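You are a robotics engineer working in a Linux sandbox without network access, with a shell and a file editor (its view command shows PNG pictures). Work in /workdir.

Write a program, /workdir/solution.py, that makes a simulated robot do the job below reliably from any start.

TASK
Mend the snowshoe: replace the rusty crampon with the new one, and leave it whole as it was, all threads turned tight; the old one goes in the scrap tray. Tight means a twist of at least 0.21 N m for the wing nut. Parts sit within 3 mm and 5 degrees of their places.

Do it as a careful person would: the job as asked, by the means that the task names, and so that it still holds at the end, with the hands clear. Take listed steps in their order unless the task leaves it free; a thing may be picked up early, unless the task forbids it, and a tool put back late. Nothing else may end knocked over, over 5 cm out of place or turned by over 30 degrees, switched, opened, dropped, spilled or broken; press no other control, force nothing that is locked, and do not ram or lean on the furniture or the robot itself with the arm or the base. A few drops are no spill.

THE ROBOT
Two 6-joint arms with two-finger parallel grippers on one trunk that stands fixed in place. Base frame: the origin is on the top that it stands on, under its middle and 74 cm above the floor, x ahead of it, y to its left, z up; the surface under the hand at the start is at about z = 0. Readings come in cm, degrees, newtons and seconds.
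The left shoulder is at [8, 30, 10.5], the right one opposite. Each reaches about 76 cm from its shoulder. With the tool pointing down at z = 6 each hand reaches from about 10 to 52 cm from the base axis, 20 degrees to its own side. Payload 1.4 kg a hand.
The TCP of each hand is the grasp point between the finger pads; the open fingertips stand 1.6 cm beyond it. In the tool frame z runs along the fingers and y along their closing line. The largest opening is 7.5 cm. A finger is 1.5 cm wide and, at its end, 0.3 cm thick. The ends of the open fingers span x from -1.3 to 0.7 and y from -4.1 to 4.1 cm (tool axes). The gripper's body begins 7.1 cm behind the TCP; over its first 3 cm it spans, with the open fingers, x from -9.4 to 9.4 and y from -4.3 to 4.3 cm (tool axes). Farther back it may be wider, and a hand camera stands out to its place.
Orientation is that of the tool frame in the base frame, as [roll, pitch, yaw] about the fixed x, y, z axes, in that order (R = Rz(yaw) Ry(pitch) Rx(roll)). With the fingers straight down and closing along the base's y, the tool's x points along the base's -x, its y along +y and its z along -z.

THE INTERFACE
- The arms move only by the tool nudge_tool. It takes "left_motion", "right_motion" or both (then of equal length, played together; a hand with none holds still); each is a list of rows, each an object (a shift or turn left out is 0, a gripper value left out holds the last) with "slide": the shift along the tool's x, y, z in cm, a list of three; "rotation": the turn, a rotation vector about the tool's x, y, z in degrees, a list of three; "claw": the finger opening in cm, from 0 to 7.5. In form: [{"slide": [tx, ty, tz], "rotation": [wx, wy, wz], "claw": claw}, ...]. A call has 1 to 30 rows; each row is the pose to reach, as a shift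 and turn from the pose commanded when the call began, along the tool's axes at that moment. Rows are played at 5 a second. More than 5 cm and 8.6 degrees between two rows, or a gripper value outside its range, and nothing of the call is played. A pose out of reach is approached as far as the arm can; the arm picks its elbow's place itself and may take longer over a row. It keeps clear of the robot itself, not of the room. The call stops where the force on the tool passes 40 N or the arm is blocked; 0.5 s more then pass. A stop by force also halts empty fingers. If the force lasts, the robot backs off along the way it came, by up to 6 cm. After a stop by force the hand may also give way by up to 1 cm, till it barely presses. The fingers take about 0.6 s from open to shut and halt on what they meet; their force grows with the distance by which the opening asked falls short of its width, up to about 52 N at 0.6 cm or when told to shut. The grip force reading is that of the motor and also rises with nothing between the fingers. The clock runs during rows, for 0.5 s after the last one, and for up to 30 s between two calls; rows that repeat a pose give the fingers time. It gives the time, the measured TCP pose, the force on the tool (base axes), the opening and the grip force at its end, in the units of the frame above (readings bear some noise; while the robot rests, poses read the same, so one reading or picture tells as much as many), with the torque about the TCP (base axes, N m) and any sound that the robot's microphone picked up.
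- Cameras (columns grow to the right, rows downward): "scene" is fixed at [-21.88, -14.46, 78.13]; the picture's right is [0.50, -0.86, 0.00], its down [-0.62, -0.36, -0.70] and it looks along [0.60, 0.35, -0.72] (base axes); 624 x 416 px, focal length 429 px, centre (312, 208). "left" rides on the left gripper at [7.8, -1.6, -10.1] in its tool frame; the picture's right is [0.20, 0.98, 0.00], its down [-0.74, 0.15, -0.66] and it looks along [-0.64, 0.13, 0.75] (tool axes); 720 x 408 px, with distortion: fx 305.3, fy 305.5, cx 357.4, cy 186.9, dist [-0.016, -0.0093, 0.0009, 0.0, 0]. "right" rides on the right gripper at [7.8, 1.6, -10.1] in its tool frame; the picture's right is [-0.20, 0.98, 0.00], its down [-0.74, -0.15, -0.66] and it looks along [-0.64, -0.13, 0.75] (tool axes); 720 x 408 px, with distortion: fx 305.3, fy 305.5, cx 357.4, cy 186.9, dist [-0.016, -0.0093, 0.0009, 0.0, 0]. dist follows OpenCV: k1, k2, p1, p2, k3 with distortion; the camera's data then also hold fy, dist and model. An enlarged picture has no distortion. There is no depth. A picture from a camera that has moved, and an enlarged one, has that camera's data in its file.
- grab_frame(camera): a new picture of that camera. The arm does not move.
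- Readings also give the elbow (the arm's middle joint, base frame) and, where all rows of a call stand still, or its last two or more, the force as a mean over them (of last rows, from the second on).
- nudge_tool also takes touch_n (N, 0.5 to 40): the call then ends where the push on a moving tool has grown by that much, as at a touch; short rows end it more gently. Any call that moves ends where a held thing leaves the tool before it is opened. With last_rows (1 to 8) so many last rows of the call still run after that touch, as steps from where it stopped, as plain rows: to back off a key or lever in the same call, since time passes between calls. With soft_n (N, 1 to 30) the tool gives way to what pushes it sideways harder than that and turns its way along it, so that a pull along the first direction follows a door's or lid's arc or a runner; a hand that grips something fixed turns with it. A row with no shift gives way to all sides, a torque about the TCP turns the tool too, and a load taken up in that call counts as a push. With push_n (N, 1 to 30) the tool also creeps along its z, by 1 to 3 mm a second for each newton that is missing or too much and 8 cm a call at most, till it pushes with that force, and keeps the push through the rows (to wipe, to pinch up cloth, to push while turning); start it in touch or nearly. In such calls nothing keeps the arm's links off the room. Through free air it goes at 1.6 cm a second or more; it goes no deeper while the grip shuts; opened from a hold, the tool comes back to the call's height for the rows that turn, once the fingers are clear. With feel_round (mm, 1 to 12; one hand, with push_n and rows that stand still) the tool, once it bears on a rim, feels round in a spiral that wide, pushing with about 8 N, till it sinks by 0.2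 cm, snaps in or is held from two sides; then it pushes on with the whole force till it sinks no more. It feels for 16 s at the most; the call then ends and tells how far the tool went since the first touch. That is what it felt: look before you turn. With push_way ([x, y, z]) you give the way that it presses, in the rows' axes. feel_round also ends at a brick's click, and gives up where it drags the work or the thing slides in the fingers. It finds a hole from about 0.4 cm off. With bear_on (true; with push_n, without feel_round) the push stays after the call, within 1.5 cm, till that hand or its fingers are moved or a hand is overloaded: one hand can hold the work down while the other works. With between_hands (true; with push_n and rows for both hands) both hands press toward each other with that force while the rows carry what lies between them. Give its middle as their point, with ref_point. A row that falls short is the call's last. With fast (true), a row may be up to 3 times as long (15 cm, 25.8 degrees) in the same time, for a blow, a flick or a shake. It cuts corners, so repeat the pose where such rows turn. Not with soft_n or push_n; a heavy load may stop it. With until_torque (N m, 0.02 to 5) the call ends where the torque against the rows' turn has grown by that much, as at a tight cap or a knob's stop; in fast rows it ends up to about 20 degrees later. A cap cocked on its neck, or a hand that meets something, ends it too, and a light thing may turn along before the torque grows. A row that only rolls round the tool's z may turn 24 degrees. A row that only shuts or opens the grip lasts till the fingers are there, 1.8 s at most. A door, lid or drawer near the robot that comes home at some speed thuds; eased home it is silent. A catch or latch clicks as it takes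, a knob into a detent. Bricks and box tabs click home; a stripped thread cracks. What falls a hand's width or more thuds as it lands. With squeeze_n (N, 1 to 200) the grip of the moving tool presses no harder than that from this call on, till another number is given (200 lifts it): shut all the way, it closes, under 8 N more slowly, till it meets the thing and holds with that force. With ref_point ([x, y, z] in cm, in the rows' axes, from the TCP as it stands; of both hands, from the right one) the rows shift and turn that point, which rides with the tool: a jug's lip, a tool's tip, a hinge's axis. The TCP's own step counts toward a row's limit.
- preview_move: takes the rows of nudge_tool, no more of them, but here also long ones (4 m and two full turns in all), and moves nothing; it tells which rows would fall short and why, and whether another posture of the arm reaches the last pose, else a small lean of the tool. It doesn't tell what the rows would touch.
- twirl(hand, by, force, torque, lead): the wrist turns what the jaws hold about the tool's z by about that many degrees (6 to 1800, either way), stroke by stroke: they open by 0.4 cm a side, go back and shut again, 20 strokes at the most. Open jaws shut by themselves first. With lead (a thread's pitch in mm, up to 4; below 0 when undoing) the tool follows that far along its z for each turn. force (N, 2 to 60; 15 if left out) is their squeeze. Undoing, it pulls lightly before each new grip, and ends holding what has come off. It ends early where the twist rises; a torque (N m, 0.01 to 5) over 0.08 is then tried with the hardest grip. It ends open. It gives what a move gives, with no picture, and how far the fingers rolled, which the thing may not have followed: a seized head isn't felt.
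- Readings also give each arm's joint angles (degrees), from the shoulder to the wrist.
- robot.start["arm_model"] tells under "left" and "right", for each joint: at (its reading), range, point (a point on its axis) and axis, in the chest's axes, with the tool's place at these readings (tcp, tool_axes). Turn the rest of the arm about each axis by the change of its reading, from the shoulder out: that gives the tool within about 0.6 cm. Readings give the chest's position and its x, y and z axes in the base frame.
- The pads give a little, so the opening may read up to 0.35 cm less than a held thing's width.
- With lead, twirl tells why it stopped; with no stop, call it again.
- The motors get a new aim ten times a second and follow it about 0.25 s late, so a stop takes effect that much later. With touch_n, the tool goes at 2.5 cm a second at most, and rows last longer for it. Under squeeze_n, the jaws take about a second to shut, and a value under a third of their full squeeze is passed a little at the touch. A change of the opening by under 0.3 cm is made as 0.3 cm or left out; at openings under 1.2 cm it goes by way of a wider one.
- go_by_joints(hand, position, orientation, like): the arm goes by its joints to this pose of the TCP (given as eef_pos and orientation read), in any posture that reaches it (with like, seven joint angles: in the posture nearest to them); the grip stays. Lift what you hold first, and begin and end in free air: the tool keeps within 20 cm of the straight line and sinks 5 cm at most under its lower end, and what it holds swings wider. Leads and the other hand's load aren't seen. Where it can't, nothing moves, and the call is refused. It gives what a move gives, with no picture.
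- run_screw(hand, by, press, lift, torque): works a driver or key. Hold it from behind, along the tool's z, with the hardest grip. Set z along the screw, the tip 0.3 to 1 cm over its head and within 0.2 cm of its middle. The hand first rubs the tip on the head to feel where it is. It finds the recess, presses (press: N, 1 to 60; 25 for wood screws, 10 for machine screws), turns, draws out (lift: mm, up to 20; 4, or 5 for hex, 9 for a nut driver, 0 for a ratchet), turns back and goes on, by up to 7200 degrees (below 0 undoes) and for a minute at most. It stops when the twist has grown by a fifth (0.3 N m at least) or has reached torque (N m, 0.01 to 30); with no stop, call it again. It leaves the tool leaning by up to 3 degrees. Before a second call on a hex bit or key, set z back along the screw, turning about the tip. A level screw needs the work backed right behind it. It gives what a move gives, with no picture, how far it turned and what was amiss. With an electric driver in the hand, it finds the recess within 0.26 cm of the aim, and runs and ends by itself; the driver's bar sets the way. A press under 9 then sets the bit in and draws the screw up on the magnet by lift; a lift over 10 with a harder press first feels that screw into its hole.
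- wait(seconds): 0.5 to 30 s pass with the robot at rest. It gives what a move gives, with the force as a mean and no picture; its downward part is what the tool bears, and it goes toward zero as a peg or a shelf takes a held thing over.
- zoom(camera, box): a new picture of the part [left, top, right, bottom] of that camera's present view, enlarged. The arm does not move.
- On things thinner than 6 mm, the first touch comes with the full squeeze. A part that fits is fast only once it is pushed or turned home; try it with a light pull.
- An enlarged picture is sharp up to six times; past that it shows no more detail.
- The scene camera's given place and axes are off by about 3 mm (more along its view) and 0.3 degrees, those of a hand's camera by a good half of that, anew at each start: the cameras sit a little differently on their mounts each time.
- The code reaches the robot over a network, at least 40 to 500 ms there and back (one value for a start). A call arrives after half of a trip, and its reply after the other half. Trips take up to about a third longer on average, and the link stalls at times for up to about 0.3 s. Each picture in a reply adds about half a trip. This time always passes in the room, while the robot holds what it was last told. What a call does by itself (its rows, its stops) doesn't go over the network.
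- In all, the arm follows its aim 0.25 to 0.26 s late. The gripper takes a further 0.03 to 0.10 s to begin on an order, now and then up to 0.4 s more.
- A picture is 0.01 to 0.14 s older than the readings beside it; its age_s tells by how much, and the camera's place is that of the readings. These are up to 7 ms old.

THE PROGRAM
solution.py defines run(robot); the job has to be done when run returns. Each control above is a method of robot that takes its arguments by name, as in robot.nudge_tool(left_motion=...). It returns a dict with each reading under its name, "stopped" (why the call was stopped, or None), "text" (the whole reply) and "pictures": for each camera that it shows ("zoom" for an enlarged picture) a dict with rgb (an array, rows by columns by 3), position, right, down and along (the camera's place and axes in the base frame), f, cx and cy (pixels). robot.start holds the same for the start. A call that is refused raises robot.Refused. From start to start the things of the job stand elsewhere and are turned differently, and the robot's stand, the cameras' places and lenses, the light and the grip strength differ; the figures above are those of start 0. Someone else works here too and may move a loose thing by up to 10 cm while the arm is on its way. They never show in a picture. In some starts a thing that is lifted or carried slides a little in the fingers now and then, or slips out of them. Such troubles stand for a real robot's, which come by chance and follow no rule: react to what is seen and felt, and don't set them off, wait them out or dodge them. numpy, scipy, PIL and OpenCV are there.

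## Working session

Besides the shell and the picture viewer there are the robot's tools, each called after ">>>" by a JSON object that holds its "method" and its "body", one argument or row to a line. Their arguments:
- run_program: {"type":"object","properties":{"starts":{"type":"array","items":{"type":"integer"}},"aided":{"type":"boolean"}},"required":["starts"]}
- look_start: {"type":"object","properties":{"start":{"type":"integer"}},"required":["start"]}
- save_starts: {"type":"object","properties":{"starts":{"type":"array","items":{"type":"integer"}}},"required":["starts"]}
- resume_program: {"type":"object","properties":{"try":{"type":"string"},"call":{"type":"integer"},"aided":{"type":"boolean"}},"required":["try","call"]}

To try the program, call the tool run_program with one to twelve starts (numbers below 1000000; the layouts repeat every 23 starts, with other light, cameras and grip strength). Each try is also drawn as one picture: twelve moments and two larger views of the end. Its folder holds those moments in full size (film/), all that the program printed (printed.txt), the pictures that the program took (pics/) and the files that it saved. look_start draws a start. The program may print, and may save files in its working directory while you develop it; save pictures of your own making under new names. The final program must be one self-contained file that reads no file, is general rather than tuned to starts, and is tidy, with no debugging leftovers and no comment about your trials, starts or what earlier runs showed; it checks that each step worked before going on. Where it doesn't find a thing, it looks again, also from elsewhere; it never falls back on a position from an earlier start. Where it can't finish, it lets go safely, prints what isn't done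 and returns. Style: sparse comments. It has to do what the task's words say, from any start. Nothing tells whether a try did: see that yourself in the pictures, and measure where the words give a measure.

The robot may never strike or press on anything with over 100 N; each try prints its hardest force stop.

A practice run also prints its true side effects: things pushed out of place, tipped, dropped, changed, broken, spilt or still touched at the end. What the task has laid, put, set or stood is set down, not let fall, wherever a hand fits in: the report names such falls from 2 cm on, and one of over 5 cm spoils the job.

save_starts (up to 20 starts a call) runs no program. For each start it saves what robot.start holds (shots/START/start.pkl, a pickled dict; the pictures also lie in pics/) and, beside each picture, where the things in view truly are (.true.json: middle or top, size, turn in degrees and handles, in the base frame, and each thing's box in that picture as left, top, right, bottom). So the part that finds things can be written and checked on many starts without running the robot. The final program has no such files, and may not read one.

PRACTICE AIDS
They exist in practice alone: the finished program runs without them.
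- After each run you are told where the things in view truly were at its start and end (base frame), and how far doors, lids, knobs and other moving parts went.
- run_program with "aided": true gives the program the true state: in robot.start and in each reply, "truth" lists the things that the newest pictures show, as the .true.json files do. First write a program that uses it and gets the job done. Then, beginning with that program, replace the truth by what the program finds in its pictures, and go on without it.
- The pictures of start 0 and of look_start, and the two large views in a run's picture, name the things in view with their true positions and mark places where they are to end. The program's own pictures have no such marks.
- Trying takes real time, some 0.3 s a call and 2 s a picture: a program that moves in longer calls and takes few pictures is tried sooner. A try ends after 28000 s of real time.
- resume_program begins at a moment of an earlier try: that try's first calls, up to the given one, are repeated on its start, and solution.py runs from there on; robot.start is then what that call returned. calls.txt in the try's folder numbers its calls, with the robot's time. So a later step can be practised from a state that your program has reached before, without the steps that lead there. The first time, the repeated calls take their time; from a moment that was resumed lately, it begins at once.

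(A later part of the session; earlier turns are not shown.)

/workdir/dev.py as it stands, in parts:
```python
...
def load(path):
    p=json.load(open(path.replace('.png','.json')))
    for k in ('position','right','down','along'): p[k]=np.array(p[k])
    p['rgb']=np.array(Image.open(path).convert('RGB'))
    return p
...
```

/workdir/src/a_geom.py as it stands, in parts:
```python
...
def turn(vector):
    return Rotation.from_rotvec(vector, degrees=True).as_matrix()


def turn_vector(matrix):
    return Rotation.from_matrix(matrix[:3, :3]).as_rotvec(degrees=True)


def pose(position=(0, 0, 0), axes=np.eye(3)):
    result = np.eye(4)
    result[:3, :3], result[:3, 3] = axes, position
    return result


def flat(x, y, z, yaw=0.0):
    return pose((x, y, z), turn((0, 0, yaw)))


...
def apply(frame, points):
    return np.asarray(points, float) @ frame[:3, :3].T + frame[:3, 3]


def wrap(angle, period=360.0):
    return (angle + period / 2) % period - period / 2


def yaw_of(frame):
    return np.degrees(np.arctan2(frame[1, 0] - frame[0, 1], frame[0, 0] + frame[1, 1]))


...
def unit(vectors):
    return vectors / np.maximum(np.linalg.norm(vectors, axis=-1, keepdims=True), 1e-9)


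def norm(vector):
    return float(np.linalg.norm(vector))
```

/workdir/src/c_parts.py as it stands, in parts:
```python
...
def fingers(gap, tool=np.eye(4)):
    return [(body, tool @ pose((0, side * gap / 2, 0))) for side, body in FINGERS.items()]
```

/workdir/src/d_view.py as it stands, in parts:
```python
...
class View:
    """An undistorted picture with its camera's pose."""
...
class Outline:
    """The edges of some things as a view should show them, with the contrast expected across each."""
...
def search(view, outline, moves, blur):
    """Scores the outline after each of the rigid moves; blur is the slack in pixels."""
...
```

>>> {"method": "run_program", "body": {
  "starts": [22,8,5],
  "aided": true
}}

```text
start 22: the program ran to its end; ended at 60 s after 51 calls; force stops 0; side effects: none; picture: runs/007_start22/film.png
truly, at the start (base frame, cm): crampon middle [31.2, -13.9, 1.1], turned -19.0 degrees; clamp bar middle [33.5, 10.0, 9.3], turned -90.0 degrees; wing nut middle [33.5, 13.4, 9.9], turned -90.0 degrees; wing nut middle [33.5, 6.6, 9.9], turned -90.0 degrees; rusty crampon middle [33.5, 10.0, 8.9], turned -90.0 degrees; scrap top [30.2, 51.9, 0.4], turned -108.0 degrees; snowshoe middle [33.5, 15.4, 6.0], turned -90.0 degrees; leaflet middle [59.1, 27.2, 13.3], turned -88.0 degrees; scrap tray middle [30.2, 51.9, 1.6], turned -108.0 degrees
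truly, at the end (base frame, cm): crampon middle [31.2, -13.9, 1.1], turned -19.0 degrees; clamp bar middle [33.5, 10.0, 9.3], turned -90.0 degrees; wing nut middle [33.5, 13.4, 9.9], turned -90.0 degrees; wing nut middle [33.5, 6.6, 9.9], turned -90.0 degrees; rusty crampon middle [33.5, 10.0, 8.9], turned -90.0 degrees; scrap top [30.2, 51.9, 0.4], turned -108.0 degrees; snowshoe middle [33.5, 15.4, 6.0], turned -90.0 degrees; leaflet middle [59.1, 27.2, 13.3], turned -88.0 degrees; scrap tray middle [30.2, 51.9, 1.6], turned -108.0 degrees

start 8: the program ran to its end; ended at 65 s after 51 calls; force stops 0; side effects: none; picture: runs/007_start8/film.png
truly, at the start (base frame, cm): crampon middle [15.3, -4.2, 1.1], turned -157.0 degrees; clamp bar middle [27.2, 15.2, 9.3], turned -135.0 degrees; wing nut middle [29.6, 17.6, 9.9], turned -135.0 degrees; wing nut middle [24.8, 12.8, 9.9], turned -135.0 degrees; rusty crampon middle [27.2, 15.2, 8.9], turned -135.0 degrees; scrap top [48.1, 50.2, 0.4], turned -151.0 degrees; snowshoe middle [31.1, 19.0, 6.0], turned -135.0 degrees; scrap tray middle [48.1, 50.2, 1.6], turned -151.0 degrees; leaflet middle [59.2, 5.0, 13.3], turned -136.0 degrees; leaflet middle [69.7, -20.2, 13.3], turned 45.0 degrees; long tube middle [67.6, -49.9, 8.3], turned 45.0 degrees
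truly, at the end (base frame, cm): crampon middle [15.3, -4.2, 1.1], turned -157.0 degrees; clamp bar middle [27.2, 15.2, 9.3], turned -135.0 degrees; wing nut middle [29.6, 17.6, 9.9], turned -135.0 degrees; wing nut middle [24.8, 12.8, 9.9], turned -135.0 degrees; rusty crampon middle [27.2, 15.2, 8.9], turned -135.0 degrees; scrap top [48.1, 50.2, 0.4], turned -151.0 degrees; snowshoe middle [31.1, 19.0, 6.0], turned -135.0 degrees; leaflet middle [69.7, -20.2, 13.3], turned 45.0 degrees; leaflet middle [59.2, 5.0, 13.3], turned -136.0 degrees; scrap tray middle [48.1, 50.2, 1.6], turned -151.0 degrees; long tube middle [67.6, -49.9, 8.3], turned 45.0 degrees

start 5: the program ran to its end; ended at 66 s after 51 calls; force stops 0; side effects: none; picture: runs/007_start5/film.png
truly, at the start (base frame, cm): crampon middle [27.9, -9.1, 1.1], turned -45.0 degrees; clamp bar middle [33.5, 20.0, 9.3], turned -90.0 degrees; wing nut middle [33.5, 23.4, 9.9], turned -90.0 degrees; wing nut middle [33.5, 16.6, 9.9], turned -90.0 degrees; rusty crampon middle [33.5, 20.0, 8.9], turned -90.0 degrees; scrap top [30.1, 62.6, 0.4], turned -106.0 degrees; snowshoe middle [33.5, 25.4, 6.0], turned -90.0 degrees; leaflet middle [58.6, 30.8, 13.3], turned -80.0 degrees; scrap tray middle [30.1, 62.6, 1.6], turned -106.0 degrees
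truly, at the end (base frame, cm): crampon middle [27.9, -9.1, 1.1], turned -45.0 degrees; clamp bar middle [33.5, 20.0, 9.3], turned -90.0 degrees; wing nut middle [33.5, 23.4, 9.9], turned -90.0 degrees; wing nut middle [33.5, 16.6, 9.9], turned -90.0 degrees; rusty crampon middle [33.5, 20.0, 8.9], turned -90.0 degrees; scrap top [30.1, 62.6, 0.4], turned -106.0 degrees; snowshoe middle [33.5, 25.4, 6.0], turned -90.0 degrees; leaflet middle [58.6, 30.8, 13.3], turned -80.0 degrees; scrap tray middle [30.1, 62.6, 1.6], turned -106.0 degrees
```

```bash
cd /workdir; ls -l --time-style=full-iso runs/007*/log.pkl runs/007*/solution.py
```

```text
-rw-r--r-- 1 agent agent 24826869 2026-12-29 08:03:17.700393019 +0000 runs/007_start22/log.pkl
-rw-r--r-- 1 agent agent     2756 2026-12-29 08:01:55.722444372 +0000 runs/007_start22/solution.py
-rw-r--r-- 1 agent agent 24826747 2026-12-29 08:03:22.472393221 +0000 runs/007_start5/log.pkl
-rw-r--r-- 1 agent agent     2756 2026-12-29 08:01:55.793993333 +0000 runs/007_start5/solution.py
-rw-r--r-- 1 agent agent 24834249 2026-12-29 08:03:24.420393303 +0000 runs/007_start8/log.pkl
-rw-r--r-- 1 agent agent     2756 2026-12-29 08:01:56.408116552 +0000 runs/007_start8/solution.py
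```

```bash
cd /workdir; cat > lib.py <<'E'
import glob
exec(''.join(open(f).read() for f in sorted(glob.glob('/workdir/src/*.py')) if not f.endswith('z_run.py')))
import json,pickle,time
from dev import load,save
np.set_printoptions(precision=2,suppress=True,linewidth=170)
def toolpose(r,h='left'):
    return pose(r[h+'_eef_pos'],Rotation.from_euler('xyz',r[h+'_orientation'],degrees=True).as_matrix())
def truth(i):
    t={}
    for c in ('scene','left','right'):
        for o in json.load(open(f'/workdir/shots/{i}/pics/000_{c}.true.json'))['things']:
            if 'centre' in o and o['centre'] not in [q['centre'] for q in t.get(o['name'],[])]: t.setdefault(o['name'],[]).append(o)
    return t
def trueS(i):
    t=truth(i); o=t['snowshoe'][0]; return flat(*o['centre'][:2],7.8,o['yaw'])@pose((5.42,0,0))
def start(i): return pickle.load(open(f'/workdir/shots/{i}/start.pkl','rb'))
def overlay(view,things,others=(),k=1,ground=ANY,im=None,col=None):
    o=Outline(view,things,others,ground)
    if im is None: im=cv2.resize(view.rgb,None,fx=k,fy=k,interpolation=cv2.INTER_CUBIC)
    for p,kn,al in zip(o.pixels,o.known,o.alike):
        q=(p+0.5)*k-0.5
        cv2.circle(im,(int(q[0]*16),int(q[1]*16)),14,col or ((0,255,0) if kn else (255,0,255) if al else (0,255,255)),-1,cv2.LINE_AA,4)
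    return im
E
cat > t5.py <<'E'
from lib import *
G=[(SHOE,pose()),(OLD,pose()),(BAR,pose((0,0,.3))),(NUT,pose((-3.4,0,.8))),(NUT,pose((3.4,0,.8)))]
out={}
for i in (22,8,5):
    st,log=pickle.load(open(f'runs/007_start{i}/log.pkl','rb')); S=trueS(i)
    v=View(st['pictures']['left']); CAM=inv(toolpose(st))@v.frame; v.frame=CAM
    Tf,sh=fit([v],fingers(7.5),pose(),[.2,.2,.2,.1,.1,.1],reaches=(10,6,3,3)); print('finger',Tf[:3,3])
    T=S; res=[]
    for r,pic in log:
        v=View(pic); tool=v.frame@inv(CAM)@Tf; oth=fingers(7.5,tool)
        o=Outline(v,[(b,T@p) for b,p in G[1:3]],[(b,T@p) for b,p in G]+oth)
        mv=[pose(v.frame[:3,:3]@(x,y,0)) for x in np.arange(-1.5,1.5,.1) for y in np.arange(-1.5,1.5,.1)]
        T=mv[search(v,o,mv,4).argmax()]@T
        T,sh=fit([v],G[1:3],T,[1,1,1,6,6,6],oth,reaches=(15,10))
        T,sh=fit([v],G,T,[1,1,1,6,6,6],oth,reaches=(12,6,4,3))
        true=S@inv(T)@tool; read=v.frame@inv(CAM)
        print(np.array(r['left_joint angles']).round(0)[[0,1,3,4,5,6]],true[:3,3]-read[:3,3],turn_vector(true[:3,:3]@read[:3,:3].T),round(sh,2))
        res.append((r,read,true))
    out[i]=(st['arm_model'],res)
pickle.dump(out,open('err.pkl','wb'))
E
python3 t5.py > o.txt; head -27 o.txt; sed -n '27,37p;53,63p' o.txt
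```

```text
finger [-0.01  0.14  0.08]
[ 43.  16.  83.  81.  90. -82.] [0.19 0.08 0.  ] [ 2.48 -1.29 -0.41] 0.93
[ 41.  22.  74.  83.  90. -40.] [ 0.2  -0.06 -0.02] [ 2.42 -1.05 -0.79] 0.89
[36. 25. 70. 85. 90. -0.] [ 0.18  0.03 -0.07] [ 2.68 -0.93 -0.74] 0.91
[32. 24. 73. 84. 90. 40.] [ 0.09  0.1  -0.2 ] [ 2.85 -0.62 -0.83] 0.91
[29. 16. 83. 81. 90. 82.] [-0.    0.21 -0.34] [ 2.67 -0.36 -0.85] 0.91
[31. 22. 74. 84. 90. 40.] [ 0.21  0.27 -0.17] [ 2.83 -0.67 -0.41] 0.92
[36. 25. 70. 84. 90.  0.] [ 0.28  0.19 -0.07] [ 2.73 -0.91 -0.35] 0.91
[ 41.  23.  74.  83.  90. -40.] [ 0.31  0.09 -0.07] [ 2.5  -0.96 -0.47] 0.87
[ 43.  16.  83.  81.  90. -82.] [ 0.21  0.06 -0.01] [ 2.5  -1.28 -0.45] 0.93
[ 28.  -3. 100.  55.  87.  -6.] [-0.02  0.06 -0.25] [ 2.4  -0.04  0.19] 0.89
[ 32.  -4. 103.  56.  84. -14.] [ 0.17  0.31 -0.25] [ 2.58 -0.33  0.48] 0.88
[ 34.   5.  91.  71. 100.  37.] [ 0.09  0.22 -0.1 ] [ 2.59 -0.52 -0.11] 0.85
[41. 22. 71. 83. 90. -2.] [ 0.26  0.19 -0.09] [ 2.81 -1.1  -0.2 ] 0.89
[29. 10. 83. 81. 94. 32.] [ 0.08  0.14 -0.14] [ 2.68 -0.39 -0.44] 0.88
[ 42.  16.  72.  80. 100.  41.] [ 0.18  0.25 -0.12] [ 2.55 -0.95 -0.09] 0.9
[32. 19. 74. 83. 90. -2.] [ 0.13  0.05 -0.05] [ 2.64 -0.71 -0.57] 0.89
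[31. 21. 74. 85. 91. 62.] [ 0.07  0.2  -0.27] [ 2.74 -0.6  -0.68] 0.89
[ 46.  -2.  92.  68. 103.  31.] [ 0.2   0.28 -0.13] [ 2.47 -0.89  0.27] 0.81
[43.  2. 90. 73. 92.  8.] [ 0.13  0.17 -0.13] [ 2.58 -0.95 -0.09] 0.86
[ 34.  -1.  98.  62. 100.  25.] [ 0.01  0.11 -0.13] [ 2.62 -0.37  0.08] 0.85
[ 19.  18.  72.  87.  65. -84.] [-0.06 -0.01 -0.25] [ 2.57 -0.04 -0.51] 0.9
[ 36.  24.  68.  88.  90. -36.] [ 0.29  0.09 -0.02] [ 2.36 -0.81 -0.48] 0.88
[ 32.  21.  69.  85.  86. -38.] [ 0.13 -0.03 -0.09] [ 2.56 -0.61 -0.61] 0.88
[ 29.   7.  86.  81.  78. -62.] [ 0.14  0.07 -0.16] [ 2.64 -0.52 -0.52] 0.87
[ 25.  14.  74.  88.  73. -78.] [-0.03  0.01 -0.16] [ 2.53 -0.41 -0.48] 0.87
finger [-0.06 -0.04 -0.07]
finger [-0.06 -0.04 -0.07]
[ 44.  -2. 103.  79.  90. -80.] [-0.01 -0.3  -0.22] [ 0.7   0.4  -0.64] 0.86
[ 41.   4.  97.  79.  90. -39.] [ 0.05 -0.3  -0.14] [ 0.68  0.11 -0.97] 0.92
[35.  6. 95. 79. 90. -0.] [ 0.07 -0.12 -0.1 ] [ 0.78  0.07 -0.96] 0.92
[29.  5. 97. 79. 90. 39.] [ 0.01  0.02 -0.15] [ 0.73  0.29 -1.03] 0.91
[ 26.  -2. 103.  79.  90.  80.] [-0.21  0.1  -0.15] [ 0.4   0.22 -0.94] 0.86
[28.  4. 97. 79. 90. 39.] [ 0.09  0.12 -0.13] [ 0.7   0.26 -0.67] 0.9
[35.  6. 95. 79. 90.  0.] [ 0.14  0.02 -0.09] [ 0.76  0.08 -0.6 ] 0.91
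[ 41.   5.  96.  79.  90. -38.] [ 0.12 -0.18 -0.16] [ 0.67  0.2  -0.64] 0.91
[ 44.  -2. 103.  79.  90. -80.] [ 0.   -0.3  -0.18] [ 0.7   0.38 -0.66] 0.86
[ 23. -21. 114.  59.  85.  -9.] [-0.06 -0.09 -0.07] [ 1.    0.19 -1.04] 0.82
finger [-0.2   0.    0.15]
[ 28.   6.  95.  79.  90. -81.] [ 0.09 -0.31  0.08] [ 1.29 -1.55 -0.87] 0.94
[ 26.  11.  89.  80.  90. -40.] [ 0.14 -0.35  0.04] [ 1.4  -1.6  -1.17] 0.92
[20. 14. 86. 80. 90. -0.] [ 0.11 -0.19 -0.04] [ 1.66 -1.51 -1.14] 0.91
[15. 12. 88. 80. 90. 39.] [ 0.01 -0.04 -0.17] [ 1.88 -1.34 -1.25] 0.89
[12.  6. 95. 79. 90. 81.] [-0.13  0.03 -0.19] [ 1.86 -1.17 -1.29] 0.89
[14. 11. 89. 80. 90. 40.] [ 0.07  0.12 -0.1 ] [ 1.92 -1.39 -0.85] 0.9
[20. 14. 85. 80. 90.  0.] [ 0.17 -0.02 -0.01] [ 1.68 -1.46 -0.83] 0.92
[ 25.  12.  88.  80.  90. -39.] [ 0.23 -0.22  0.01] [ 1.44 -1.56 -0.85] 0.92
[ 28.   6.  95.  79.  90. -81.] [ 0.11 -0.3   0.11] [ 1.32 -1.6  -0.83] 0.94
[ 10. -14. 109.  57.  86.  -8.] [-0.03 -0.05  0.1 ] [ 1.84 -1.01 -0.17] 0.87
```

```bash
cd /workdir; cat > t6.py <<'E'
from lib import *
out=pickle.load(open('err.pkl','rb'))
J=[0,1,3,4,5,6]
def chain(m,q):
    T=np.eye(4); ax=[];pt=[]
    for k,j in enumerate(J):
        a=unit(np.array(m['axis'][j])); p=np.array(m['point'][j])+(0,0,10.5)
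        ax.append(T[:3,:3]@a); pt.append(apply(T,p))
        R=turn(a*(q[k]-m['at'][j])); T=T@pose(p-R@p,R)
    return T@pose(np.array(m['tcp'])+(0,0,10.5),Rotation.from_matrix(np.array(m['tool_axes']).T).as_matrix()),np.array(ax),np.array(pt)
for i,(am,res) in out.items():
    m=am['left']; A=[];b=[];fk=[]; qprev=None
    for r,read,true in res:
        q=np.array(r['left_joint angles'])[J]; T,ax,pt=chain(m,q); p=T[:3,3]
        fk.append(np.r_[p-read[:3,3],turn_vector(T[:3,:3]@read[:3,:3].T)])
        Jq=np.vstack([np.cross(ax,p-pt).T*np.pi/180,ax.T])
        base=np.zeros((6,3)); base[0,0]=base[1,1]=1; base[5,2]=1; base[:3,2]=np.cross((0,0,1),p-trueS(i)[:3,3])*np.pi/180
        tool=np.vstack([T[:3,:3],np.zeros((3,3))])
        # gravity: lever of a mass near wrist
        g=np.cross(pt[4]-pt,(0,0,-1)); tq=(g*ax).sum(1)/30
        G=Jq[:,1:3]*tq[1:3]
        d=np.sign(q-qprev) if qprev is not None else np.zeros(6); qprev=q
        A.append(np.c_[Jq,tool,np.eye(6)[:,:3],base[:,2:],G,Jq*d]); b.append(np.r_[true[:3,3]-read[:3,3],turn_vector(true[:3,:3]@read[:3,:3].T)])
    A=np.array(A);b=np.array(b); W=np.array([1/.05]*3+[1/.15]*3)
    print(i,'fk',np.abs(fk).max(0))
    for name,sig in dict(joint=[3]*6+[.1]*3+[1e-4]*4+[1e-4]*8,jointbase=[3]*6+[.1]*3+[2]*4+[1e-4]*8,grav=[3]*6+[.1]*3+[1e-4]*4+[2]*2+[1e-4]*6,back=[3]*6+[.1]*3+[1e-4]*4+[2]*2+[1]*6,all=[3]*6+[.1]*3+[2]*4+[2]*2+[1]*6).items():
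        M=np.vstack([(A*W[:,None]).reshape(-1,21),np.diag(1/np.array(sig))]); y=np.r_[(b*W).ravel(),np.zeros(21)]
        x=np.linalg.lstsq(M,y,rcond=None)[0]; e=b-A@x
        print(' ',name,e.std(0),x[np.array(sig)>1e-3])
E
python3 t6.py
```

```text
22 fk [0.13 0.19 0.07 0.3  0.17 0.2 ]
  joint [0.08 0.09 0.06 0.15 0.12 0.17] [ 1.03  0.74 -0.26  0.42  2.6   0.35 -0.08  0.07 -0.14]
  jointbase [0.05 0.07 0.04 0.12 0.13 0.17] [ 0.54 -0.12 -0.09  1.13  2.56 -0.05 -0.09  0.05 -0.18  0.21 -0.49 -0.43 -0.08]
  grav [0.07 0.08 0.05 0.13 0.09 0.17] [ 1.02  0.79 -4.06  0.81  2.6   0.35 -0.07  0.06  0.01  0.02  3.39]
  back [0.05 0.04 0.04 0.13 0.08 0.1 ] [ 0.99  0.74 -3.09  0.52  2.6   0.34 -0.08  0.05 -0.11  0.04  2.73 -0.16 -0.05 -0.02 -0.02 -0.02 -0.02]
  all [0.03 0.03 0.04 0.12 0.09 0.1 ] [ 0.57  0.02 -2.25  1.04  2.57  0.03 -0.09  0.04 -0.18  0.06 -0.35 -0.34 -0.11  0.25  1.83 -0.15 -0.05 -0.02 -0.01 -0.02 -0.03]
8 fk [0.15 0.27 0.14 0.29 0.22 0.33]
  joint [0.07 0.06 0.06 0.22 0.14 0.19] [ 0.64  0.41  0.21 -0.04  0.44 -0.31 -0.13  0.12 -0.12]
  jointbase [0.05 0.06 0.06 0.13 0.11 0.2 ] [-0.04  0.15 -0.16  0.6   0.37 -1.13 -0.13  0.1  -0.16 -0.03 -0.36 -0.31  0.16]
  grav [0.06 0.06 0.06 0.2  0.15 0.19] [ 0.63  0.23 -2.56  0.15  0.44 -0.32 -0.12  0.11 -0.04  0.2   2.6 ]
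  back [0.05 0.04 0.06 0.21 0.14 0.14] [ 0.61  0.21 -2.03 -0.03  0.44 -0.32 -0.13  0.11 -0.12  0.21  2.26 -0.14 -0.01  0.01 -0.02 -0.04 -0.03]
  all [0.04 0.04 0.06 0.13 0.11 0.15] [-0.02  0.41 -1.62  0.48  0.38 -1.07 -0.13  0.09 -0.14 -0.14 -0.26 -0.24  0.14  0.03  1.3  -0.13 -0.02 -0.   -0.03 -0.03 -0.03]
5 fk [0.08 0.2  0.07 0.12 0.14 0.33]
  joint [0.06 0.07 0.06 0.22 0.12 0.17] [ 1.37 -0.69  1.17 -1.25  2.09  0.29 -0.12  0.05 -0.18]
  jointbase [0.03 0.06 0.03 0.13 0.09 0.17] [ 0.4  -0.08 -0.52 -0.16  2.   -0.73 -0.11  0.03 -0.11 -0.37 -0.41 -0.39  0.08]
  grav [0.06 0.07 0.05 0.23 0.14 0.16] [ 1.37 -1.23  0.82 -1.23  2.09  0.28 -0.12  0.05 -0.17  0.51  0.33]
  back [0.05 0.05 0.05 0.24 0.13 0.08] [ 1.35 -1.33  1.18 -1.37  2.09  0.28 -0.13  0.04 -0.23  0.59  0.13 -0.11 -0.03 -0.   -0.   -0.04 -0.06]
  all [0.02 0.03 0.03 0.14 0.07 0.08] [ 0.42  0.4  -0.89 -0.25  2.01 -0.68 -0.12  0.03 -0.15 -0.5  -0.35 -0.38  0.07 -0.16  0.14 -0.13 -0.03 -0.    0.   -0.01 -0.04]
```

```bash
cd /workdir; cat > src/e_arm.py <<'E'


# ---------------------------------------------------------------- arms

JOINTS = [0, 1, 3, 4, 5, 6]
WORK_BOX = [130, 0, 590, 260]
WIDE_BOX = [40, 0, 680, 362]
# Spread of the unseen errors: joint zeros, finger place, base shift and yaw, elbow and shoulder sag.
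ERROR_SPREAD = np.array([2.0] * 6 + [0.15] * 3 + [0.7, 0.7, 0.3, 0.7] + [1.0] * 2)
ERROR_DRIFT = np.array([0.04, 0.02, 0.02, 0.04, 0.04, 0.06] + [0.002] * 3 + [0.04, 0.04, 0.03, 0.04] + [0.0] * 2)


class Unfinished(Exception):
    """A step could not be done."""


def hand_pose(position, heading, lean=0.0):
    """Fingers down, the camera looking toward heading, the fingertips leaning that way by lean."""
    return pose(position, turn((0, 0, heading)) @ turn((0, -lean, 0)) @ np.diag([-1.0, 1, -1]))


def difference(a, b):
    return np.r_[a[:3, 3] - b[:3, 3], turn_vector(a[:3, :3] @ b[:3, :3].T)]


def shifted(frame, change):
    """The pose moved along (and turned about) the base's axes."""
    change = np.r_[change, np.zeros(6 - len(change))]
    return pose(frame[:3, 3] + change[:3], turn(change[3:]) @ frame[:3, :3])


def raised(frame, height):
    return shifted(frame, (0, 0, height))


def line(a, b, step=2.0, angle=8.0):
    change = difference(b, a)
    count = int(max(1, np.ceil(norm(change[:3]) / step), np.ceil(norm(change[3:]) / angle)))
    return [shifted(a, change * k / count) for k in range(1, count + 1)]


class Arm:
    """One arm, moved in true coordinates through a running estimate of its motors' errors."""

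    def __init__(self, robot, side):
        self.robot, self.side, self.reply = robot, side, robot.start
        model = robot.start['arm_model'][side]
        chest = np.array(robot.start['chest position'], float)
        self.zero = np.array(model['at'])[JOINTS]
        self.limits = np.array(model['range'])[JOINTS]
        self.axes = unit(np.array(model['axis'])[JOINTS])
        self.points = np.array(model['point'])[JOINTS] + chest
        self.rest = pose(model['tcp'] + chest, Rotation.from_matrix(np.transpose(model['tool_axes'])).as_matrix())
        self.error, self.spread = np.zeros(len(ERROR_SPREAD)), np.diag(ERROR_SPREAD ** 2)
        self.command = self.read
        view = View(robot.start['pictures'][side])
        self.given_mount = view.frame = inv(self.read) @ view.frame
        offset, _ = fit([view], fingers(self.gap), pose(), [0.2] * 3 + [0.1] * 3, reaches=(10, 6, 3, 3))
        self.mount = inv(offset) @ self.given_mount

    @property
    def read(self):
        angles = self.reply[self.side + '_orientation']
        return pose(self.reply[self.side + '_eef_pos'], Rotation.from_euler('xyz', angles, degrees=True).as_matrix())

    @property
    def joints(self):
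        return np.array(self.reply[self.side + '_joint angles'])[JOINTS]

    @property
    def gap(self):
        return self.reply[self.side + '_finger_gap']

    @property
    def tool(self):
        return shifted(self.read, self.error_terms(self.joints) @ self.error)

    @property
    def goal(self):
        return shifted(self.command, self.error_terms(self.joints) @ self.error)

    def chain(self, joints):
        """The tool's pose, its slopes by each joint, and a point on each joint's axis."""
        frame, axes, points = np.eye(4), [], []
        for axis, point, axes_turn in zip(self.axes, self.points, turn(self.axes * (joints - self.zero)[:, None])):
            axes.append(frame[:3, :3] @ axis)
            points.append(apply(frame, point))
            frame = frame @ pose(point - axes_turn @ point, axes_turn)
        frame, axes, points = frame @ self.rest, np.array(axes), np.array(points)
        return frame, np.vstack([np.radians(np.cross(axes, frame[:3, 3] - points)).T, axes.T]), points

    def solve(self, target, joints):
        """Joint angles near the given ones that reach the pose, or None."""
        for _ in range(25):
            frame, slopes, _ = self.chain(joints)
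            miss = difference(target, frame)
            if np.abs(miss).max() < 0.03:
                return joints
            step = np.linalg.solve(slopes.T @ slopes + 1e-4 * np.eye(6), slopes.T @ miss)
            joints = joints + step * min(1, 30 / np.abs(step).max())
        return None

    def error_terms(self, joints):
        frame, slopes, points = self.chain(joints)
        terms = np.zeros((6, len(ERROR_SPREAD)))
        terms[:, :6], terms[:3, 6:9], terms[:3, 9:12] = slopes, frame[:3, :3], np.eye(3)
        terms[:, 12] = *np.radians(np.cross((0, 0, 1), frame[:3, 3] - (30, 12, 0))), 0, 0, 1
        terms[:, 13:] = slopes[:, 1:3] * np.linalg.norm((points[4] - points[1:3])[:, :2], axis=1) / 30
        return terms

    def learn(self, view, tool, noise):
        """Takes in where the tool truly was in a view, and corrects that view."""
        terms = self.error_terms(self.joints)
        self.spread += np.diag(ERROR_DRIFT ** 2)
        gain = self.spread @ terms.T @ np.linalg.inv(terms @ self.spread @ terms.T + np.diag(np.square(noise)))
        self.error += gain @ (difference(tool, view.read) - terms @ self.error)
        self.spread -= gain @ terms @ self.spread
        view.tool, view.frame = tool, tool @ self.mount

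    def look(self, box=WORK_BOX):
        view = View(self.robot.zoom(camera=self.side, box=box)['pictures']['zoom'])
        view.read = view.frame @ inv(self.given_mount)
        view.tool = shifted(view.read, self.error_terms(self.joints) @ self.error)
        view.frame = view.tool @ self.mount
        return view

    def play(self, poses, claw=None, **options):
        """Runs through true poses; claw is one opening or one for each pose. Returns why it stopped early."""
        claws = claw if isinstance(claw, list) else [claw] * len(poses)
        for first in range(0, len(poses), 30):
            joints, rows = self.joints, []
            for target, opening in zip(poses[first:first + 30], claws[first:]):
                solved = self.solve(target, joints)
                joints = joints if solved is None else solved
                command = shifted(target, -self.error_terms(joints) @ self.error)
                step = inv(self.command) @ command
                rows.append({'slide': step[:3, 3].tolist(), 'rotation': turn_vector(step).tolist()})
                if opening is not None:
                    rows[-1]['claw'] = float(opening)
            self.reply = self.robot.nudge_tool(**{self.side + '_motion': rows}, **options)
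            yielded = self.reply['stopped'] or 'push_n' in options or 'soft_n' in options
            self.command = self.read if yielded else command
            if self.reply['stopped']:
                return self.reply['stopped']
        return None

    def go(self, target, claw=None, step=2.0, **options):
        return self.play(line(self.goal, target, step, 7.5), claw, **options)

    def settle(self, target, claw=None, size=0.5):
        """Goes to a pose and circles in on it, which shakes off the joints' friction."""
        circling = [shifted(target, size * (1 - k / 13) * np.array(
            [np.cos(k * np.pi / 2), np.sin(k * np.pi / 2), (-1) ** k, 0, 0, 0])) for k in range(14)]
        stopped = self.play(line(self.goal, target, 2.5, 7.5) + circling, claw)
        self.command = pose(self.read[:3, 3], self.command[:3, :3])
        return stopped

    def grip(self, claw, **options):
        return self.play([self.goal] * 2, claw, **options)
E
cat > build.sh <<'E'
#!/bin/bash
# usage: build.sh [experiment.py]
cd /workdir
if [ -n "$1" ]; then cat $(ls src/*.py | grep -v z_run) dbg.py $1 > solution.py; else cat src/*.py > solution.py; fi
python3 -m py_compile solution.py
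E
chmod +x build.sh
cat > dbg.py <<'E'

import pickle, time
np.set_printoptions(precision=2,suppress=True,linewidth=170)
def short(a):
    r=a.reply; h=a.side
    return f"t={r.get('clock')} F={r[h+'_contact_force']} T={r[h+'_ft_torque']} gap={r[h+'_finger_gap']} g={r[h+'_gripper_force']} roll={r[h+'_joint angles'][6]} stop={r['stopped']}"
def extra(r):
    return [l for l in r['text'].split('\n') if not l.startswith(('left_','right_','chest','clock','left joints','right joints'))]
def p6(T): return np.r_[T[:3,3],turn_vector(T)]
def true_shoe(robot):
    o=[t for t in robot.start['truth'] if t['name']=='snowshoe'][0]
    return flat(*o['centre'][:2],7.8,o['yaw'])@pose((5.42,0,0))
E
cat > e5.py <<'E'
def run(robot):
    L=Arm(robot,'left'); S=true_shoe(robot)
    nuts=[pose((x,0,.8)) for x in STUDS]
    def locate(first=False):
        v=L.look(); oth=fingers(L.gap,v.tool)
        G=[(SHOE,pose()),(OLD,pose()),(BAR,pose((0,0,.3)))]
        oth+=[(NUT,S@n) for n in nuts]
        T=S
        if first:
            o=Outline(v,[(b,T@p) for b,p in G[1:3]],oth)
            mv=[pose(v.frame[:3,:3]@(x,y,0)) for x in np.arange(-1.5,1.5,.1) for y in np.arange(-1.5,1.5,.1)]
            T=mv[search(v,o,mv,4).argmax()]@T
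            T,sh=fit([v],G[1:3],T,[1,1,1,6,6,6],oth,reaches=(15,10))
        T,sh=fit([v],G,T,[1,1,1,6,6,6],oth,reaches=(12,6,4,3))
        d=difference(S@inv(T)@v.tool,v.tool)
        L.learn(v,S@inv(T)@v.tool,[.02]*3+[.06]*3)
        oth=fingers(L.gap,v.tool)+[(b,S@p) for b,p in G]
        o=Outline(v,[(NUT,S@nuts[0])],oth)
        N=S@nuts[0]
        mv=[N@flat(0,0,z,a)@inv(N) for z in np.arange(-.3,.31,.05) for a in range(-24,25,3)]
        N=mv[search(v,o,mv,2).argmax()]@N
        N,s2=fit([v],[(NUT,pose())],N,[.05,.05,.3,.5,.5,10],oth,reaches=(6,4,3))
        nuts[0]=inv(S)@N
        print('  look',d,round(sh,2),'nut',p6(nuts[0]),round(s2,2),'tool in nut',(inv(N)@v.tool)[:3,3])
        return v
    L.go(shifted(L.goal,(-2,0,4.5)))
    az=np.degrees(np.arctan2(S[1,3]-30,S[0,3]-6)); y0=yaw_of(S)
    st=apply(S,(STUDS[0],0,0))
    def H(head,z): return hand_pose(st+(0,0,z),head)
    L.settle(H(az,6.5),4.2); locate(True)
    L.settle(H(az+80,6.2)); locate()
    L.settle(H(az-80,6.2)); locate()
    for k in range(5):
        w=y0+yaw_of(nuts[0])+90
        head=az-90+wrap(w-(az-90)+15,180)-15
        if head>az-20: head-=180
        head=az+wrap(w-az+20,180)-20-0
        head=[h for h in (w+180*i for i in range(-4,5)) if -110<=h-az<70][0]
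        z=nuts[0][2,3]+1.35+1.45
        L.settle(H(head,z+1.8),4.2); locate()
        L.go(H(head,z),step=.6); locate()
        L.grip(0,squeeze_n=30); print('grip',short(L))
        by=min(180,az+105-head)
        for part in range(3):
            L.play([H(head+by*(part+j/8)/3,z) for j in range(1,9)]); print('  turned',round(by*(part+1)/3),short(L),difference(L.tool,L.goal),extra(L.reply))
        nuts[0]=nuts[0]@flat(0,0,0,by); locate()
        L.grip(4.2); L.go(H(head+by,z+1.8)); locate()
        L.go(H(az,z+1.8))
E
./build.sh e5.py
```

```text
(no output)
```

>>> {"method": "run_program", "body": {
  "starts": [22],
  "aided": true
}}

```text
start 22: the program ran to its end; ended at 140 s after 73 calls; force stops 0; side effects: none; picture: runs/008_start22/film.png
truly, at the start (base frame, cm): crampon middle [31.2, -13.9, 1.1], turned -19.0 degrees; clamp bar middle [33.5, 10.0, 9.3], turned -90.0 degrees; wing nut middle [33.5, 13.4, 9.9], turned -90.0 degrees; wing nut middle [33.5, 6.6, 9.9], turned -90.0 degrees; rusty crampon middle [33.5, 10.0, 8.9], turned -90.0 degrees; scrap top [30.2, 51.9, 0.4], turned -108.0 degrees; snowshoe middle [33.5, 15.4, 6.0], turned -90.0 degrees; leaflet middle [59.1, 27.2, 13.3], turned -88.0 degrees; scrap tray middle [30.2, 51.9, 1.6], turned -108.0 degrees
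truly, at the end (base frame, cm): crampon middle [31.2, -13.9, 1.1], turned -19.0 degrees; clamp bar middle [33.6, 9.9, 9.3], turned -89.0 degrees; wing nut middle [33.5, 13.3, 10.1], turned -30.0 degrees; wing nut middle [33.6, 6.5, 9.9], turned -89.0 degrees; rusty crampon middle [33.6, 9.9, 8.9], turned -89.0 degrees; scrap top [30.2, 51.9, 0.4], turned -108.0 degrees; snowshoe middle [33.6, 15.3, 6.0], turned -89.0 degrees; leaflet middle [59.1, 27.2, 13.3], turned -88.0 degrees; scrap tray middle [30.2, 51.9, 1.6], turned -108.0 degrees
 0.41 -0.72] []
  turned 180 t=87.6 F=[3.5, -3.1, 2.4] T=[0.07, 0.14, -0.04] gap=2.9 g=25.8 roll=87.3 stop=None [-0.1  -0.08  0.01 -0.11  0.36 -0.73] []
  look [-0.08 -0.12  0.06 -0.49  0.41 -0.38] 0.76 nut [-3.39  0.02  0.91  0.28  0.   62.74] 0.89 tool in nut [ 0.   -0.22  2.73]
  look [-0.01 -0.02  0.03  0.18  0.02 -0.02] 0.87 nut [-3.42  0.03  0.89  0.5  -0.02 62.58] 0.95 tool in nut [-0.11 -0.04  4.06]
  look [ 0.03  0.06 -0.05  0.06 -0.3   0.28] 0.92 nut [-3.42 -0.01  0.9   0.19 -0.11 62.61] 0.88 tool in nut [-0.1   0.37  4.49]
  look [ 0.04  0.06  0.01  0.09 -0.22  0.17] 0.91 nut [-3.38 -0.03  0.86 -0.14 -0.01 62.2 ] 0.89 tool in nut [0.09 0.34 3.31]
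grip t=103.6 F=[-2.6, 2.7, 0.5] T=[0.03, 0.02, 0.06] gap=2.9 g=26.3 roll=-77.9 stop=None
  turned 60 t=106.0 F=[-2.7, 0.9, 0.9] T=[0.06, -0.13, -0.1] gap=2.9 g=26.4 roll=-23.2 stop=None [-0.11  0.2   0.44  0.54 -0.53 -0.63] []
  turned 120 t=108.3 F=[4.2, -1.5, 6.0] T=[0.03, -0.04, -0.08] gap=2.9 g=26.3 roll=29.7 stop=None [-0.25  0.04  0.43  0.3   0.09 -0.88] []
  turned 180 t=110.9 F=[5.5, -1.4, 4.7] T=[0.07, 0.21, -0.09] gap=2.94 g=26.0 roll=85.7 stop=None [-0.13 -0.15  0.4  -0.57 -0.19 -0.87] []
  look [-0.12 -0.1   0.08 -0.12  0.28 -0.45] 0.82 nut [  -3.42    0.02    0.94    0.04    0.27 -119.58] 0.94 tool in nut [-0.01  0.32  3.2 ]
  look [ 0.   -0.    0.    0.06  0.07  0.06] 0.84 nut [  -3.43    0.03    0.93   -0.14    0.56 -119.33] 0.91 tool in nut [-0.15  0.25  4.53]
  look [ 0.08  0.09 -0.06 -0.03 -0.22  0.36] 0.91 nut [  -3.43   -0.      0.97   -0.01    0.15 -119.57] 0.87 tool in nut [ 0.1  -0.24  4.47]
  look [-0.02 -0.02 -0.01  0.08 -0.2   0.09] 0.91 nut [  -3.39   -0.02    0.92    0.06   -0.09 -119.55] 0.91 tool in nut [-0.11 -0.23  3.13]
grip t=126.9 F=[2.2, -2.4, 3.4] T=[0.06, 0.08, 0.03] gap=2.94 g=25.8 roll=-80.0 stop=None
  turned 60 t=129.3 F=[-4.6, 1.7, -0.3] T=[0.06, -0.04, -0.08] gap=2.9 g=31.0 roll=-25.1 stop=None [-0.07  0.15  0.29  0.33 -0.28 -0.68] []
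  turned 120 t=131.6 F=[3.3, -1.9, 4.7] T=[0.11, 0.08, -0.07] gap=2.9 g=30.6 roll=27.8 stop=None [-0.15  0.03  0.3   0.65  0.55 -1.02] []
  turned 180 t=134.0 F=[4.1, -2.5, 3.5] T=[0.09, -0.04, -0.06] gap=2.9 g=31.6 roll=83.8 stop=None [-0.11 -0.11  0.28  0.1   0.22 -0.83] []
  look [-0.08 -0.05  0.07 -0.02  0.18 -0.23] 0.87 nut [-3.41  0.02  1.    0.25  0.16 59.28] 0.89 tool in nut [ 0.   -0.2   3.03]
  look [-0.01 -0.04  0.02  0.06  0.08 -0.01] 0.84 nut [-3.43  0.03  0.98  0.58  0.24 59.03] 0.91 tool in nut [ 0.19 -0.03  4.27]
```

```bash
cd /workdir; d=$(ls -dt runs/*|head -1); head -30 $d/printed.txt
```

```text
  look [ 0.15  0.03 -0.06  2.59 -0.77 -0.67] 0.91 nut [-3.39  0.    0.76  0.16  0.08  0.53] 0.86 tool in nut [-0.1   0.09  5.54]
  look [-0.06  0.21  0.    0.14  0.07  0.03] 0.87 nut [-3.41  0.01  0.75  0.03 -0.01 -0.25] 0.91 tool in nut [-0.44  0.08  5.36]
  look [ 0.09  0.11 -0.11 -0.02 -0.04  0.12] 0.87 nut [-3.4  -0.01  0.77  0.05 -0.11 -0.45] 0.85 tool in nut [-0.1   0.05  5.24]
  look [-0.05 -0.09  0.12  0.14 -0.02 -0.06] 0.9 nut [-3.39  0.01  0.75  0.1   0.08  0.22] 0.82 tool in nut [0.08 0.03 4.96]
  look [-0.02  0.02  0.01  0.03  0.21 -0.08] 0.9 nut [-3.4   0.02  0.76  0.08  0.03  0.82] 0.85 tool in nut [ 0.01 -0.11  2.65]
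grip t=33.3 F=[1.9, -2.1, 1.1] T=[0.08, 0.01, 0.0] gap=2.94 g=26.3 roll=27.0 stop=None
  turned 23 t=35.6 F=[2.9, -1.9, 0.8] T=[-0.14, -0.12, -0.06] gap=2.94 g=25.4 roll=46.8 stop=None [-0.13 -0.06 -0.26  0.32  0.48 -1.09] []
  turned 46 t=38.0 F=[2.4, -0.8, 0.1] T=[-0.21, -0.19, -0.08] gap=2.94 g=25.7 roll=68.3 stop=None [-0.14 -0.09 -0.25  0.13  0.87 -1.12] []
  turned 69 t=40.3 F=[2.4, -0.1, 1.7] T=[-0.12, -0.13, -0.07] gap=2.94 g=25.8 roll=91.2 stop=None [-0.14 -0.14 -0.29  0.25  0.6  -0.98] []
  look [-0.01 -0.02  0.03 -0.06  0.08 -1.1 ] 0.86 nut [-3.44  0.03  0.74  0.45 -0.1  65.83] 0.85 tool in nut [ 0.03 -0.18  2.52]
  look [ 0.04  0.04  0.    0.08  0.01 -0.23] 0.87 nut [-3.46  0.03  0.74  0.7   0.05 65.61] 0.97 tool in nut [-0.13 -0.12  3.94]
  look [-0.02  0.03 -0.11 -0.1  -0.15  0.04] 0.9 nut [-3.41  0.    0.78  0.3   0.08 65.7 ] 0.88 tool in nut [-0.16  0.22  4.31]
  look [ 0.03  0.1   0.01  0.02 -0.17  0.15] 0.91 nut [-3.38 -0.01  0.75  0.12 -0.07 65.77] 0.93 tool in nut [0.05 0.16 3.08]
grip t=56.8 F=[-0.7, 0.0, 0.1] T=[-0.06, 0.04, -0.02] gap=2.9 g=25.9 roll=-75.1 stop=None
  turned 60 t=59.2 F=[-3.8, 0.9, 0.7] T=[-0.02, -0.04, -0.09] gap=2.9 g=26.3 roll=-20.3 stop=None [-0.06  0.08  0.03  0.67  0.22 -0.46] []
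  turned 120 t=61.6 F=[4.1, -2.5, 2.1] T=[-0.16, 0.11, -0.05] gap=2.9 g=26.0 roll=32.3 stop=None [-0.09  0.04  0.03  0.48  0.63 -0.91] []
  turned 180 t=63.9 F=[3.7, -2.4, 1.2] T=[0.16, 0.01, -0.05] gap=2.9 g=26.0 roll=89.0 stop=None [-0.07 -0.02  0.03  0.4   0.56 -0.64] []
  look [-0.04 -0.09  0.04 -0.25  0.32 -0.26] 0.82 nut [  -3.41    0.03    0.84    0.04    0.57 -115.83] 0.91 tool in nut [-0.02  0.14  2.72]
  look [-0.01 -0.01  0.02  0.03  0.01 -0.04] 0.87 nut [  -3.43    0.03    0.84   -0.1     0.79 -115.9 ] 0.94 tool in nut [-0.2   0.12  4.29]
  look [ 0.06  0.1  -0.04 -0.04 -0.12  0.3 ] 0.89 nut [  -3.42    0.01    0.84    0.05    0.3  -115.68] 0.89 tool in nut [-0.03 -0.27  4.73]
  look [ 0.02  0.02 -0.    0.08 -0.2   0.13] 0.91 nut [  -3.37   -0.02    0.79    0.05   -0.07 -115.96] 0.89 tool in nut [-0.01 -0.29  3.  ]
grip t=80.5 F=[0.1, -0.3, -0.5] T=[-0.05, -0.03, -0.01] gap=2.9 g=25.8 roll=-76.6 stop=None
  turned 60 t=82.9 F=[-6.7, 3.3, -1.7] T=[-0.08, -0.14, -0.07] gap=2.9 g=26.6 roll=-22.1 stop=None [-0.11  0.19  0.02  0.36 -0.12 -0.78] []
  turned 120 t=85.2 F=[3.9, -2.7, 3.4] T=[0.1, 0.05, -0.07] gap=2.9 g=25.9 roll=31.1 stop=None [-0.19  0.06  0.02  0.38  0.41 -0.72] []
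  turned 180 t=87.6 F=[3.5, -3.1, 2.4] T=[0.07, 0.14, -0.04] gap=2.9 g=25.8 roll=87.3 stop=None [-0.1  -0.08  0.01 -0.11  0.36 -0.73] []
  look [-0.08 -0.12  0.06 -0.49  0.41 -0.38] 0.76 nut [-3.39  0.02  0.91  0.28  0.   62.74] 0.89 tool in nut [ 0.   -0.22  2.73]
  look [-0.01 -0.02  0.03  0.18  0.02 -0.02] 0.87 nut [-3.42  0.03  0.89  0.5  -0.02 62.58] 0.95 tool in nut [-0.11 -0.04  4.06]
  look [ 0.03  0.06 -0.05  0.06 -0.3   0.28] 0.92 nut [-3.42 -0.01  0.9   0.19 -0.11 62.61] 0.88 tool in nut [-0.1   0.37  4.49]
  look [ 0.04  0.06  0.01  0.09 -0.22  0.17] 0.91 nut [-3.38 -0.03  0.86 -0.14 -0.01 62.2 ] 0.89 tool in nut [0.09 0.34 3.31]
grip t=103.6 F=[-2.6, 2.7, 0.5] T=[0.03, 0.02, 0.06] gap=2.9 g=26.3 roll=-77.9 stop=None
```

```bash
cd /workdir; python3 - <<'E'
s=open('e5.py').read()
head=s[:s.index("    L.settle(H(az,6.5),4.2)")]
open('e5h.py','w').write(head)
open('e6.py','w').write(head+'''
    def dith(T,size,n):
        return [shifted(T, size * (1 - k / n) * np.array([np.cos(k * np.pi / 2), np.sin(k * np.pi / 2), (-1) ** k, 0, 0, 0])) for k in range(n+1)]
    L.settle(H(az,6.5),4.2); locate(True)
    for d in (80,-90,0,90,-90,0):
        T=H(az+d,6.2)
        L.go(T); a=difference(L.read,L.command)
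        L.play(dith(T,.5,13)); b=difference(L.read,L.command)
        L.play(dith(T,.8,20)); print(d,a,b,difference(L.read,L.command))
    L.settle(H(az+80,6.2)); locate()
    L.settle(H(az-80,6.2)); locate()
    w=y0+yaw_of(nuts[0])+90
    head=az+wrap(w-az,180)
    z=nuts[0][2,3]+1.35+1.45
    L.settle(H(head,z+1.8),4.2); locate()
    L.settle(H(head,z+1.8),4.2); locate()
    L.go(H(head,z),step=.6); locate()
    for by in (-360,-720):
        L.reply=robot.twirl(hand='left',by=by,force=30,lead=-1.0); print(short(L),extra(L.reply)); L.command=L.read
        locate()
''')
E
./build.sh e6.py
```

```text
(no output)
```

>>> {"method": "run_program", "body": {
  "starts": [22],
  "aided": true
}}

```text
start 22: the program ran to its end; ended at 192 s after 36 calls; force stops 0; side effects: sn nut1 is still touched; picture: runs/009_start22/film.png
truly, at the start (base frame, cm): crampon middle [31.2, -13.9, 1.1], turned -19.0 degrees; clamp bar middle [33.5, 10.0, 9.3], turned -90.0 degrees; wing nut middle [33.5, 13.4, 9.9], turned -90.0 degrees; wing nut middle [33.5, 6.6, 9.9], turned -90.0 degrees; rusty crampon middle [33.5, 10.0, 8.9], turned -90.0 degrees; scrap top [30.2, 51.9, 0.4], turned -108.0 degrees; snowshoe middle [33.5, 15.4, 6.0], turned -90.0 degrees; leaflet middle [59.1, 27.2, 13.3], turned -88.0 degrees; scrap tray middle [30.2, 51.9, 1.6], turned -108.0 degrees
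truly, at the end (base frame, cm): crampon middle [31.2, -13.9, 1.1], turned -19.0 degrees; clamp bar middle [33.6, 9.8, 9.3], turned -90.0 degrees; wing nut middle [33.6, 13.2, 9.9], turned -110.0 degrees; wing nut middle [33.6, 6.4, 9.9], turned -90.0 degrees; rusty crampon middle [33.6, 9.8, 8.9], turned -90.0 degrees; scrap top [30.2, 51.9, 0.4], turned -108.0 degrees; snowshoe middle [33.6, 15.2, 6.0], turned -90.0 degrees; leaflet middle [59.1, 27.2, 13.3], turned -88.0 degrees; scrap tray middle [30.2, 51.9, 1.6], turned -108.0 degrees
  look [ 0.16  0.06 -0.06  2.6  -0.83 -0.6 ] 0.92 nut [-3.38  0.    0.75  0.16  0.01  0.57] 0.88 tool in nut [-0.15  0.2   5.67]
80 [-0.   -0.   -0.24  0.72  0.39 -0.35] [ 0.05  0.2   0.11  0.5  -0.24  0.07] [ 0.02  0.12 -0.01  0.36 -0.24  0.17]
-90 [ 0.03  0.04 -0.23  0.35  0.35  0.44] [-0.14 -0.02 -0.06  0.24  0.19 -0.05] [-0.08 -0.04 -0.18  0.24  0.19 -0.15]
0 [-0.18 -0.02  0.03 -0.07 -0.27 -0.47] [-0.09  0.04  0.03  0.05 -0.11 -0.07] [-0.08  0.08 -0.13  0.16  0.05 -0.07]
90 [-0.06 -0.15 -0.23  0.33  0.37 -0.65] [-0.04 -0.07  0.13  0.09 -0.32 -0.32] [-0.06  0.02  0.1   0.12 -0.1  -0.13]
-90 [   0.16    0.08    0.16   -2.26   -6.23 -139.52] [   0.07   -0.04    0.28   -2.38   -6.6  -139.91] [  -0.13   -0.05    0.33   -2.81   -6.21 -139.82]
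0 [ -0.18  -0.01   0.15   2.18   6.04 129.87] [ -0.09   0.09   0.54   1.46   6.05 129.77] [ -0.57   0.09   0.14   1.73   6.07 129.87]
  look [-0.2   0.07 -0.06  0.12  0.12 -0.03] 0.9 nut [-3.4  -0.02  0.77  0.02  0.18  0.49] 0.87 tool in nut [-0.32 -0.67  5.29]
  look [ 0.07  0.04 -0.05 -0.09  0.3  -0.12] 0.91 nut [-3.41  0.02  0.79  0.14  0.07  0.32] 0.85 tool in nut [-0.77 -0.34  5.09]
  look [0.07 0.01 0.04 0.14 0.06 0.06] 0.9 nut [-3.43  0.03  0.7  -0.08  0.05 -0.12] 0.88 tool in nut [-0.58  0.37  4.52]
  look [ 0.    0.    0.03  0.12 -0.01 -0.03] 0.9 nut [-3.44  0.02  0.67 -0.17  0.06 -0.21] 0.93 tool in nut [0.14 0.45 4.68]
  look [ 0.04  0.09 -0.02  0.12 -0.07  0.18] 0.9 nut [-3.45  0.04  0.7  -0.03  0.18  0.06] 0.83 tool in nut [0.43 0.13 2.72]
t=165.6 F=[0.1, -0.2, 0.5] T=[-0.03, -0.05, -0.06] gap=7.49 g=0.0 roll=95.7 stop=None ['fingers rolled: -15.0', 'strokes: 2']
  look [-0.09  0.05  0.03  0.04 -0.08  0.02] 0.89 nut [ -3.45   0.01   0.73   0.03   0.28 -19.6 ] 0.92 tool in nut [0.13 0.23 2.32]
t=191.7 F=[1.3, -2.1, 0.3] T=[0.03, -0.06, -0.05] gap=1.49 g=25.8 roll=117.5 stop=the arm has no room for the strokes ['fingers rolled: -3.0', 'strokes: 3', 'stopped: the arm has no room for the strokes']
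  look [-0.15 -0.   -0.07 -0.46 -0.05 -0.2 ] 0.81 nut [ -3.47  -0.02   0.68   0.12   0.17 -19.66] 0.84 tool in nut [-0.37 -0.12  2.05]
```

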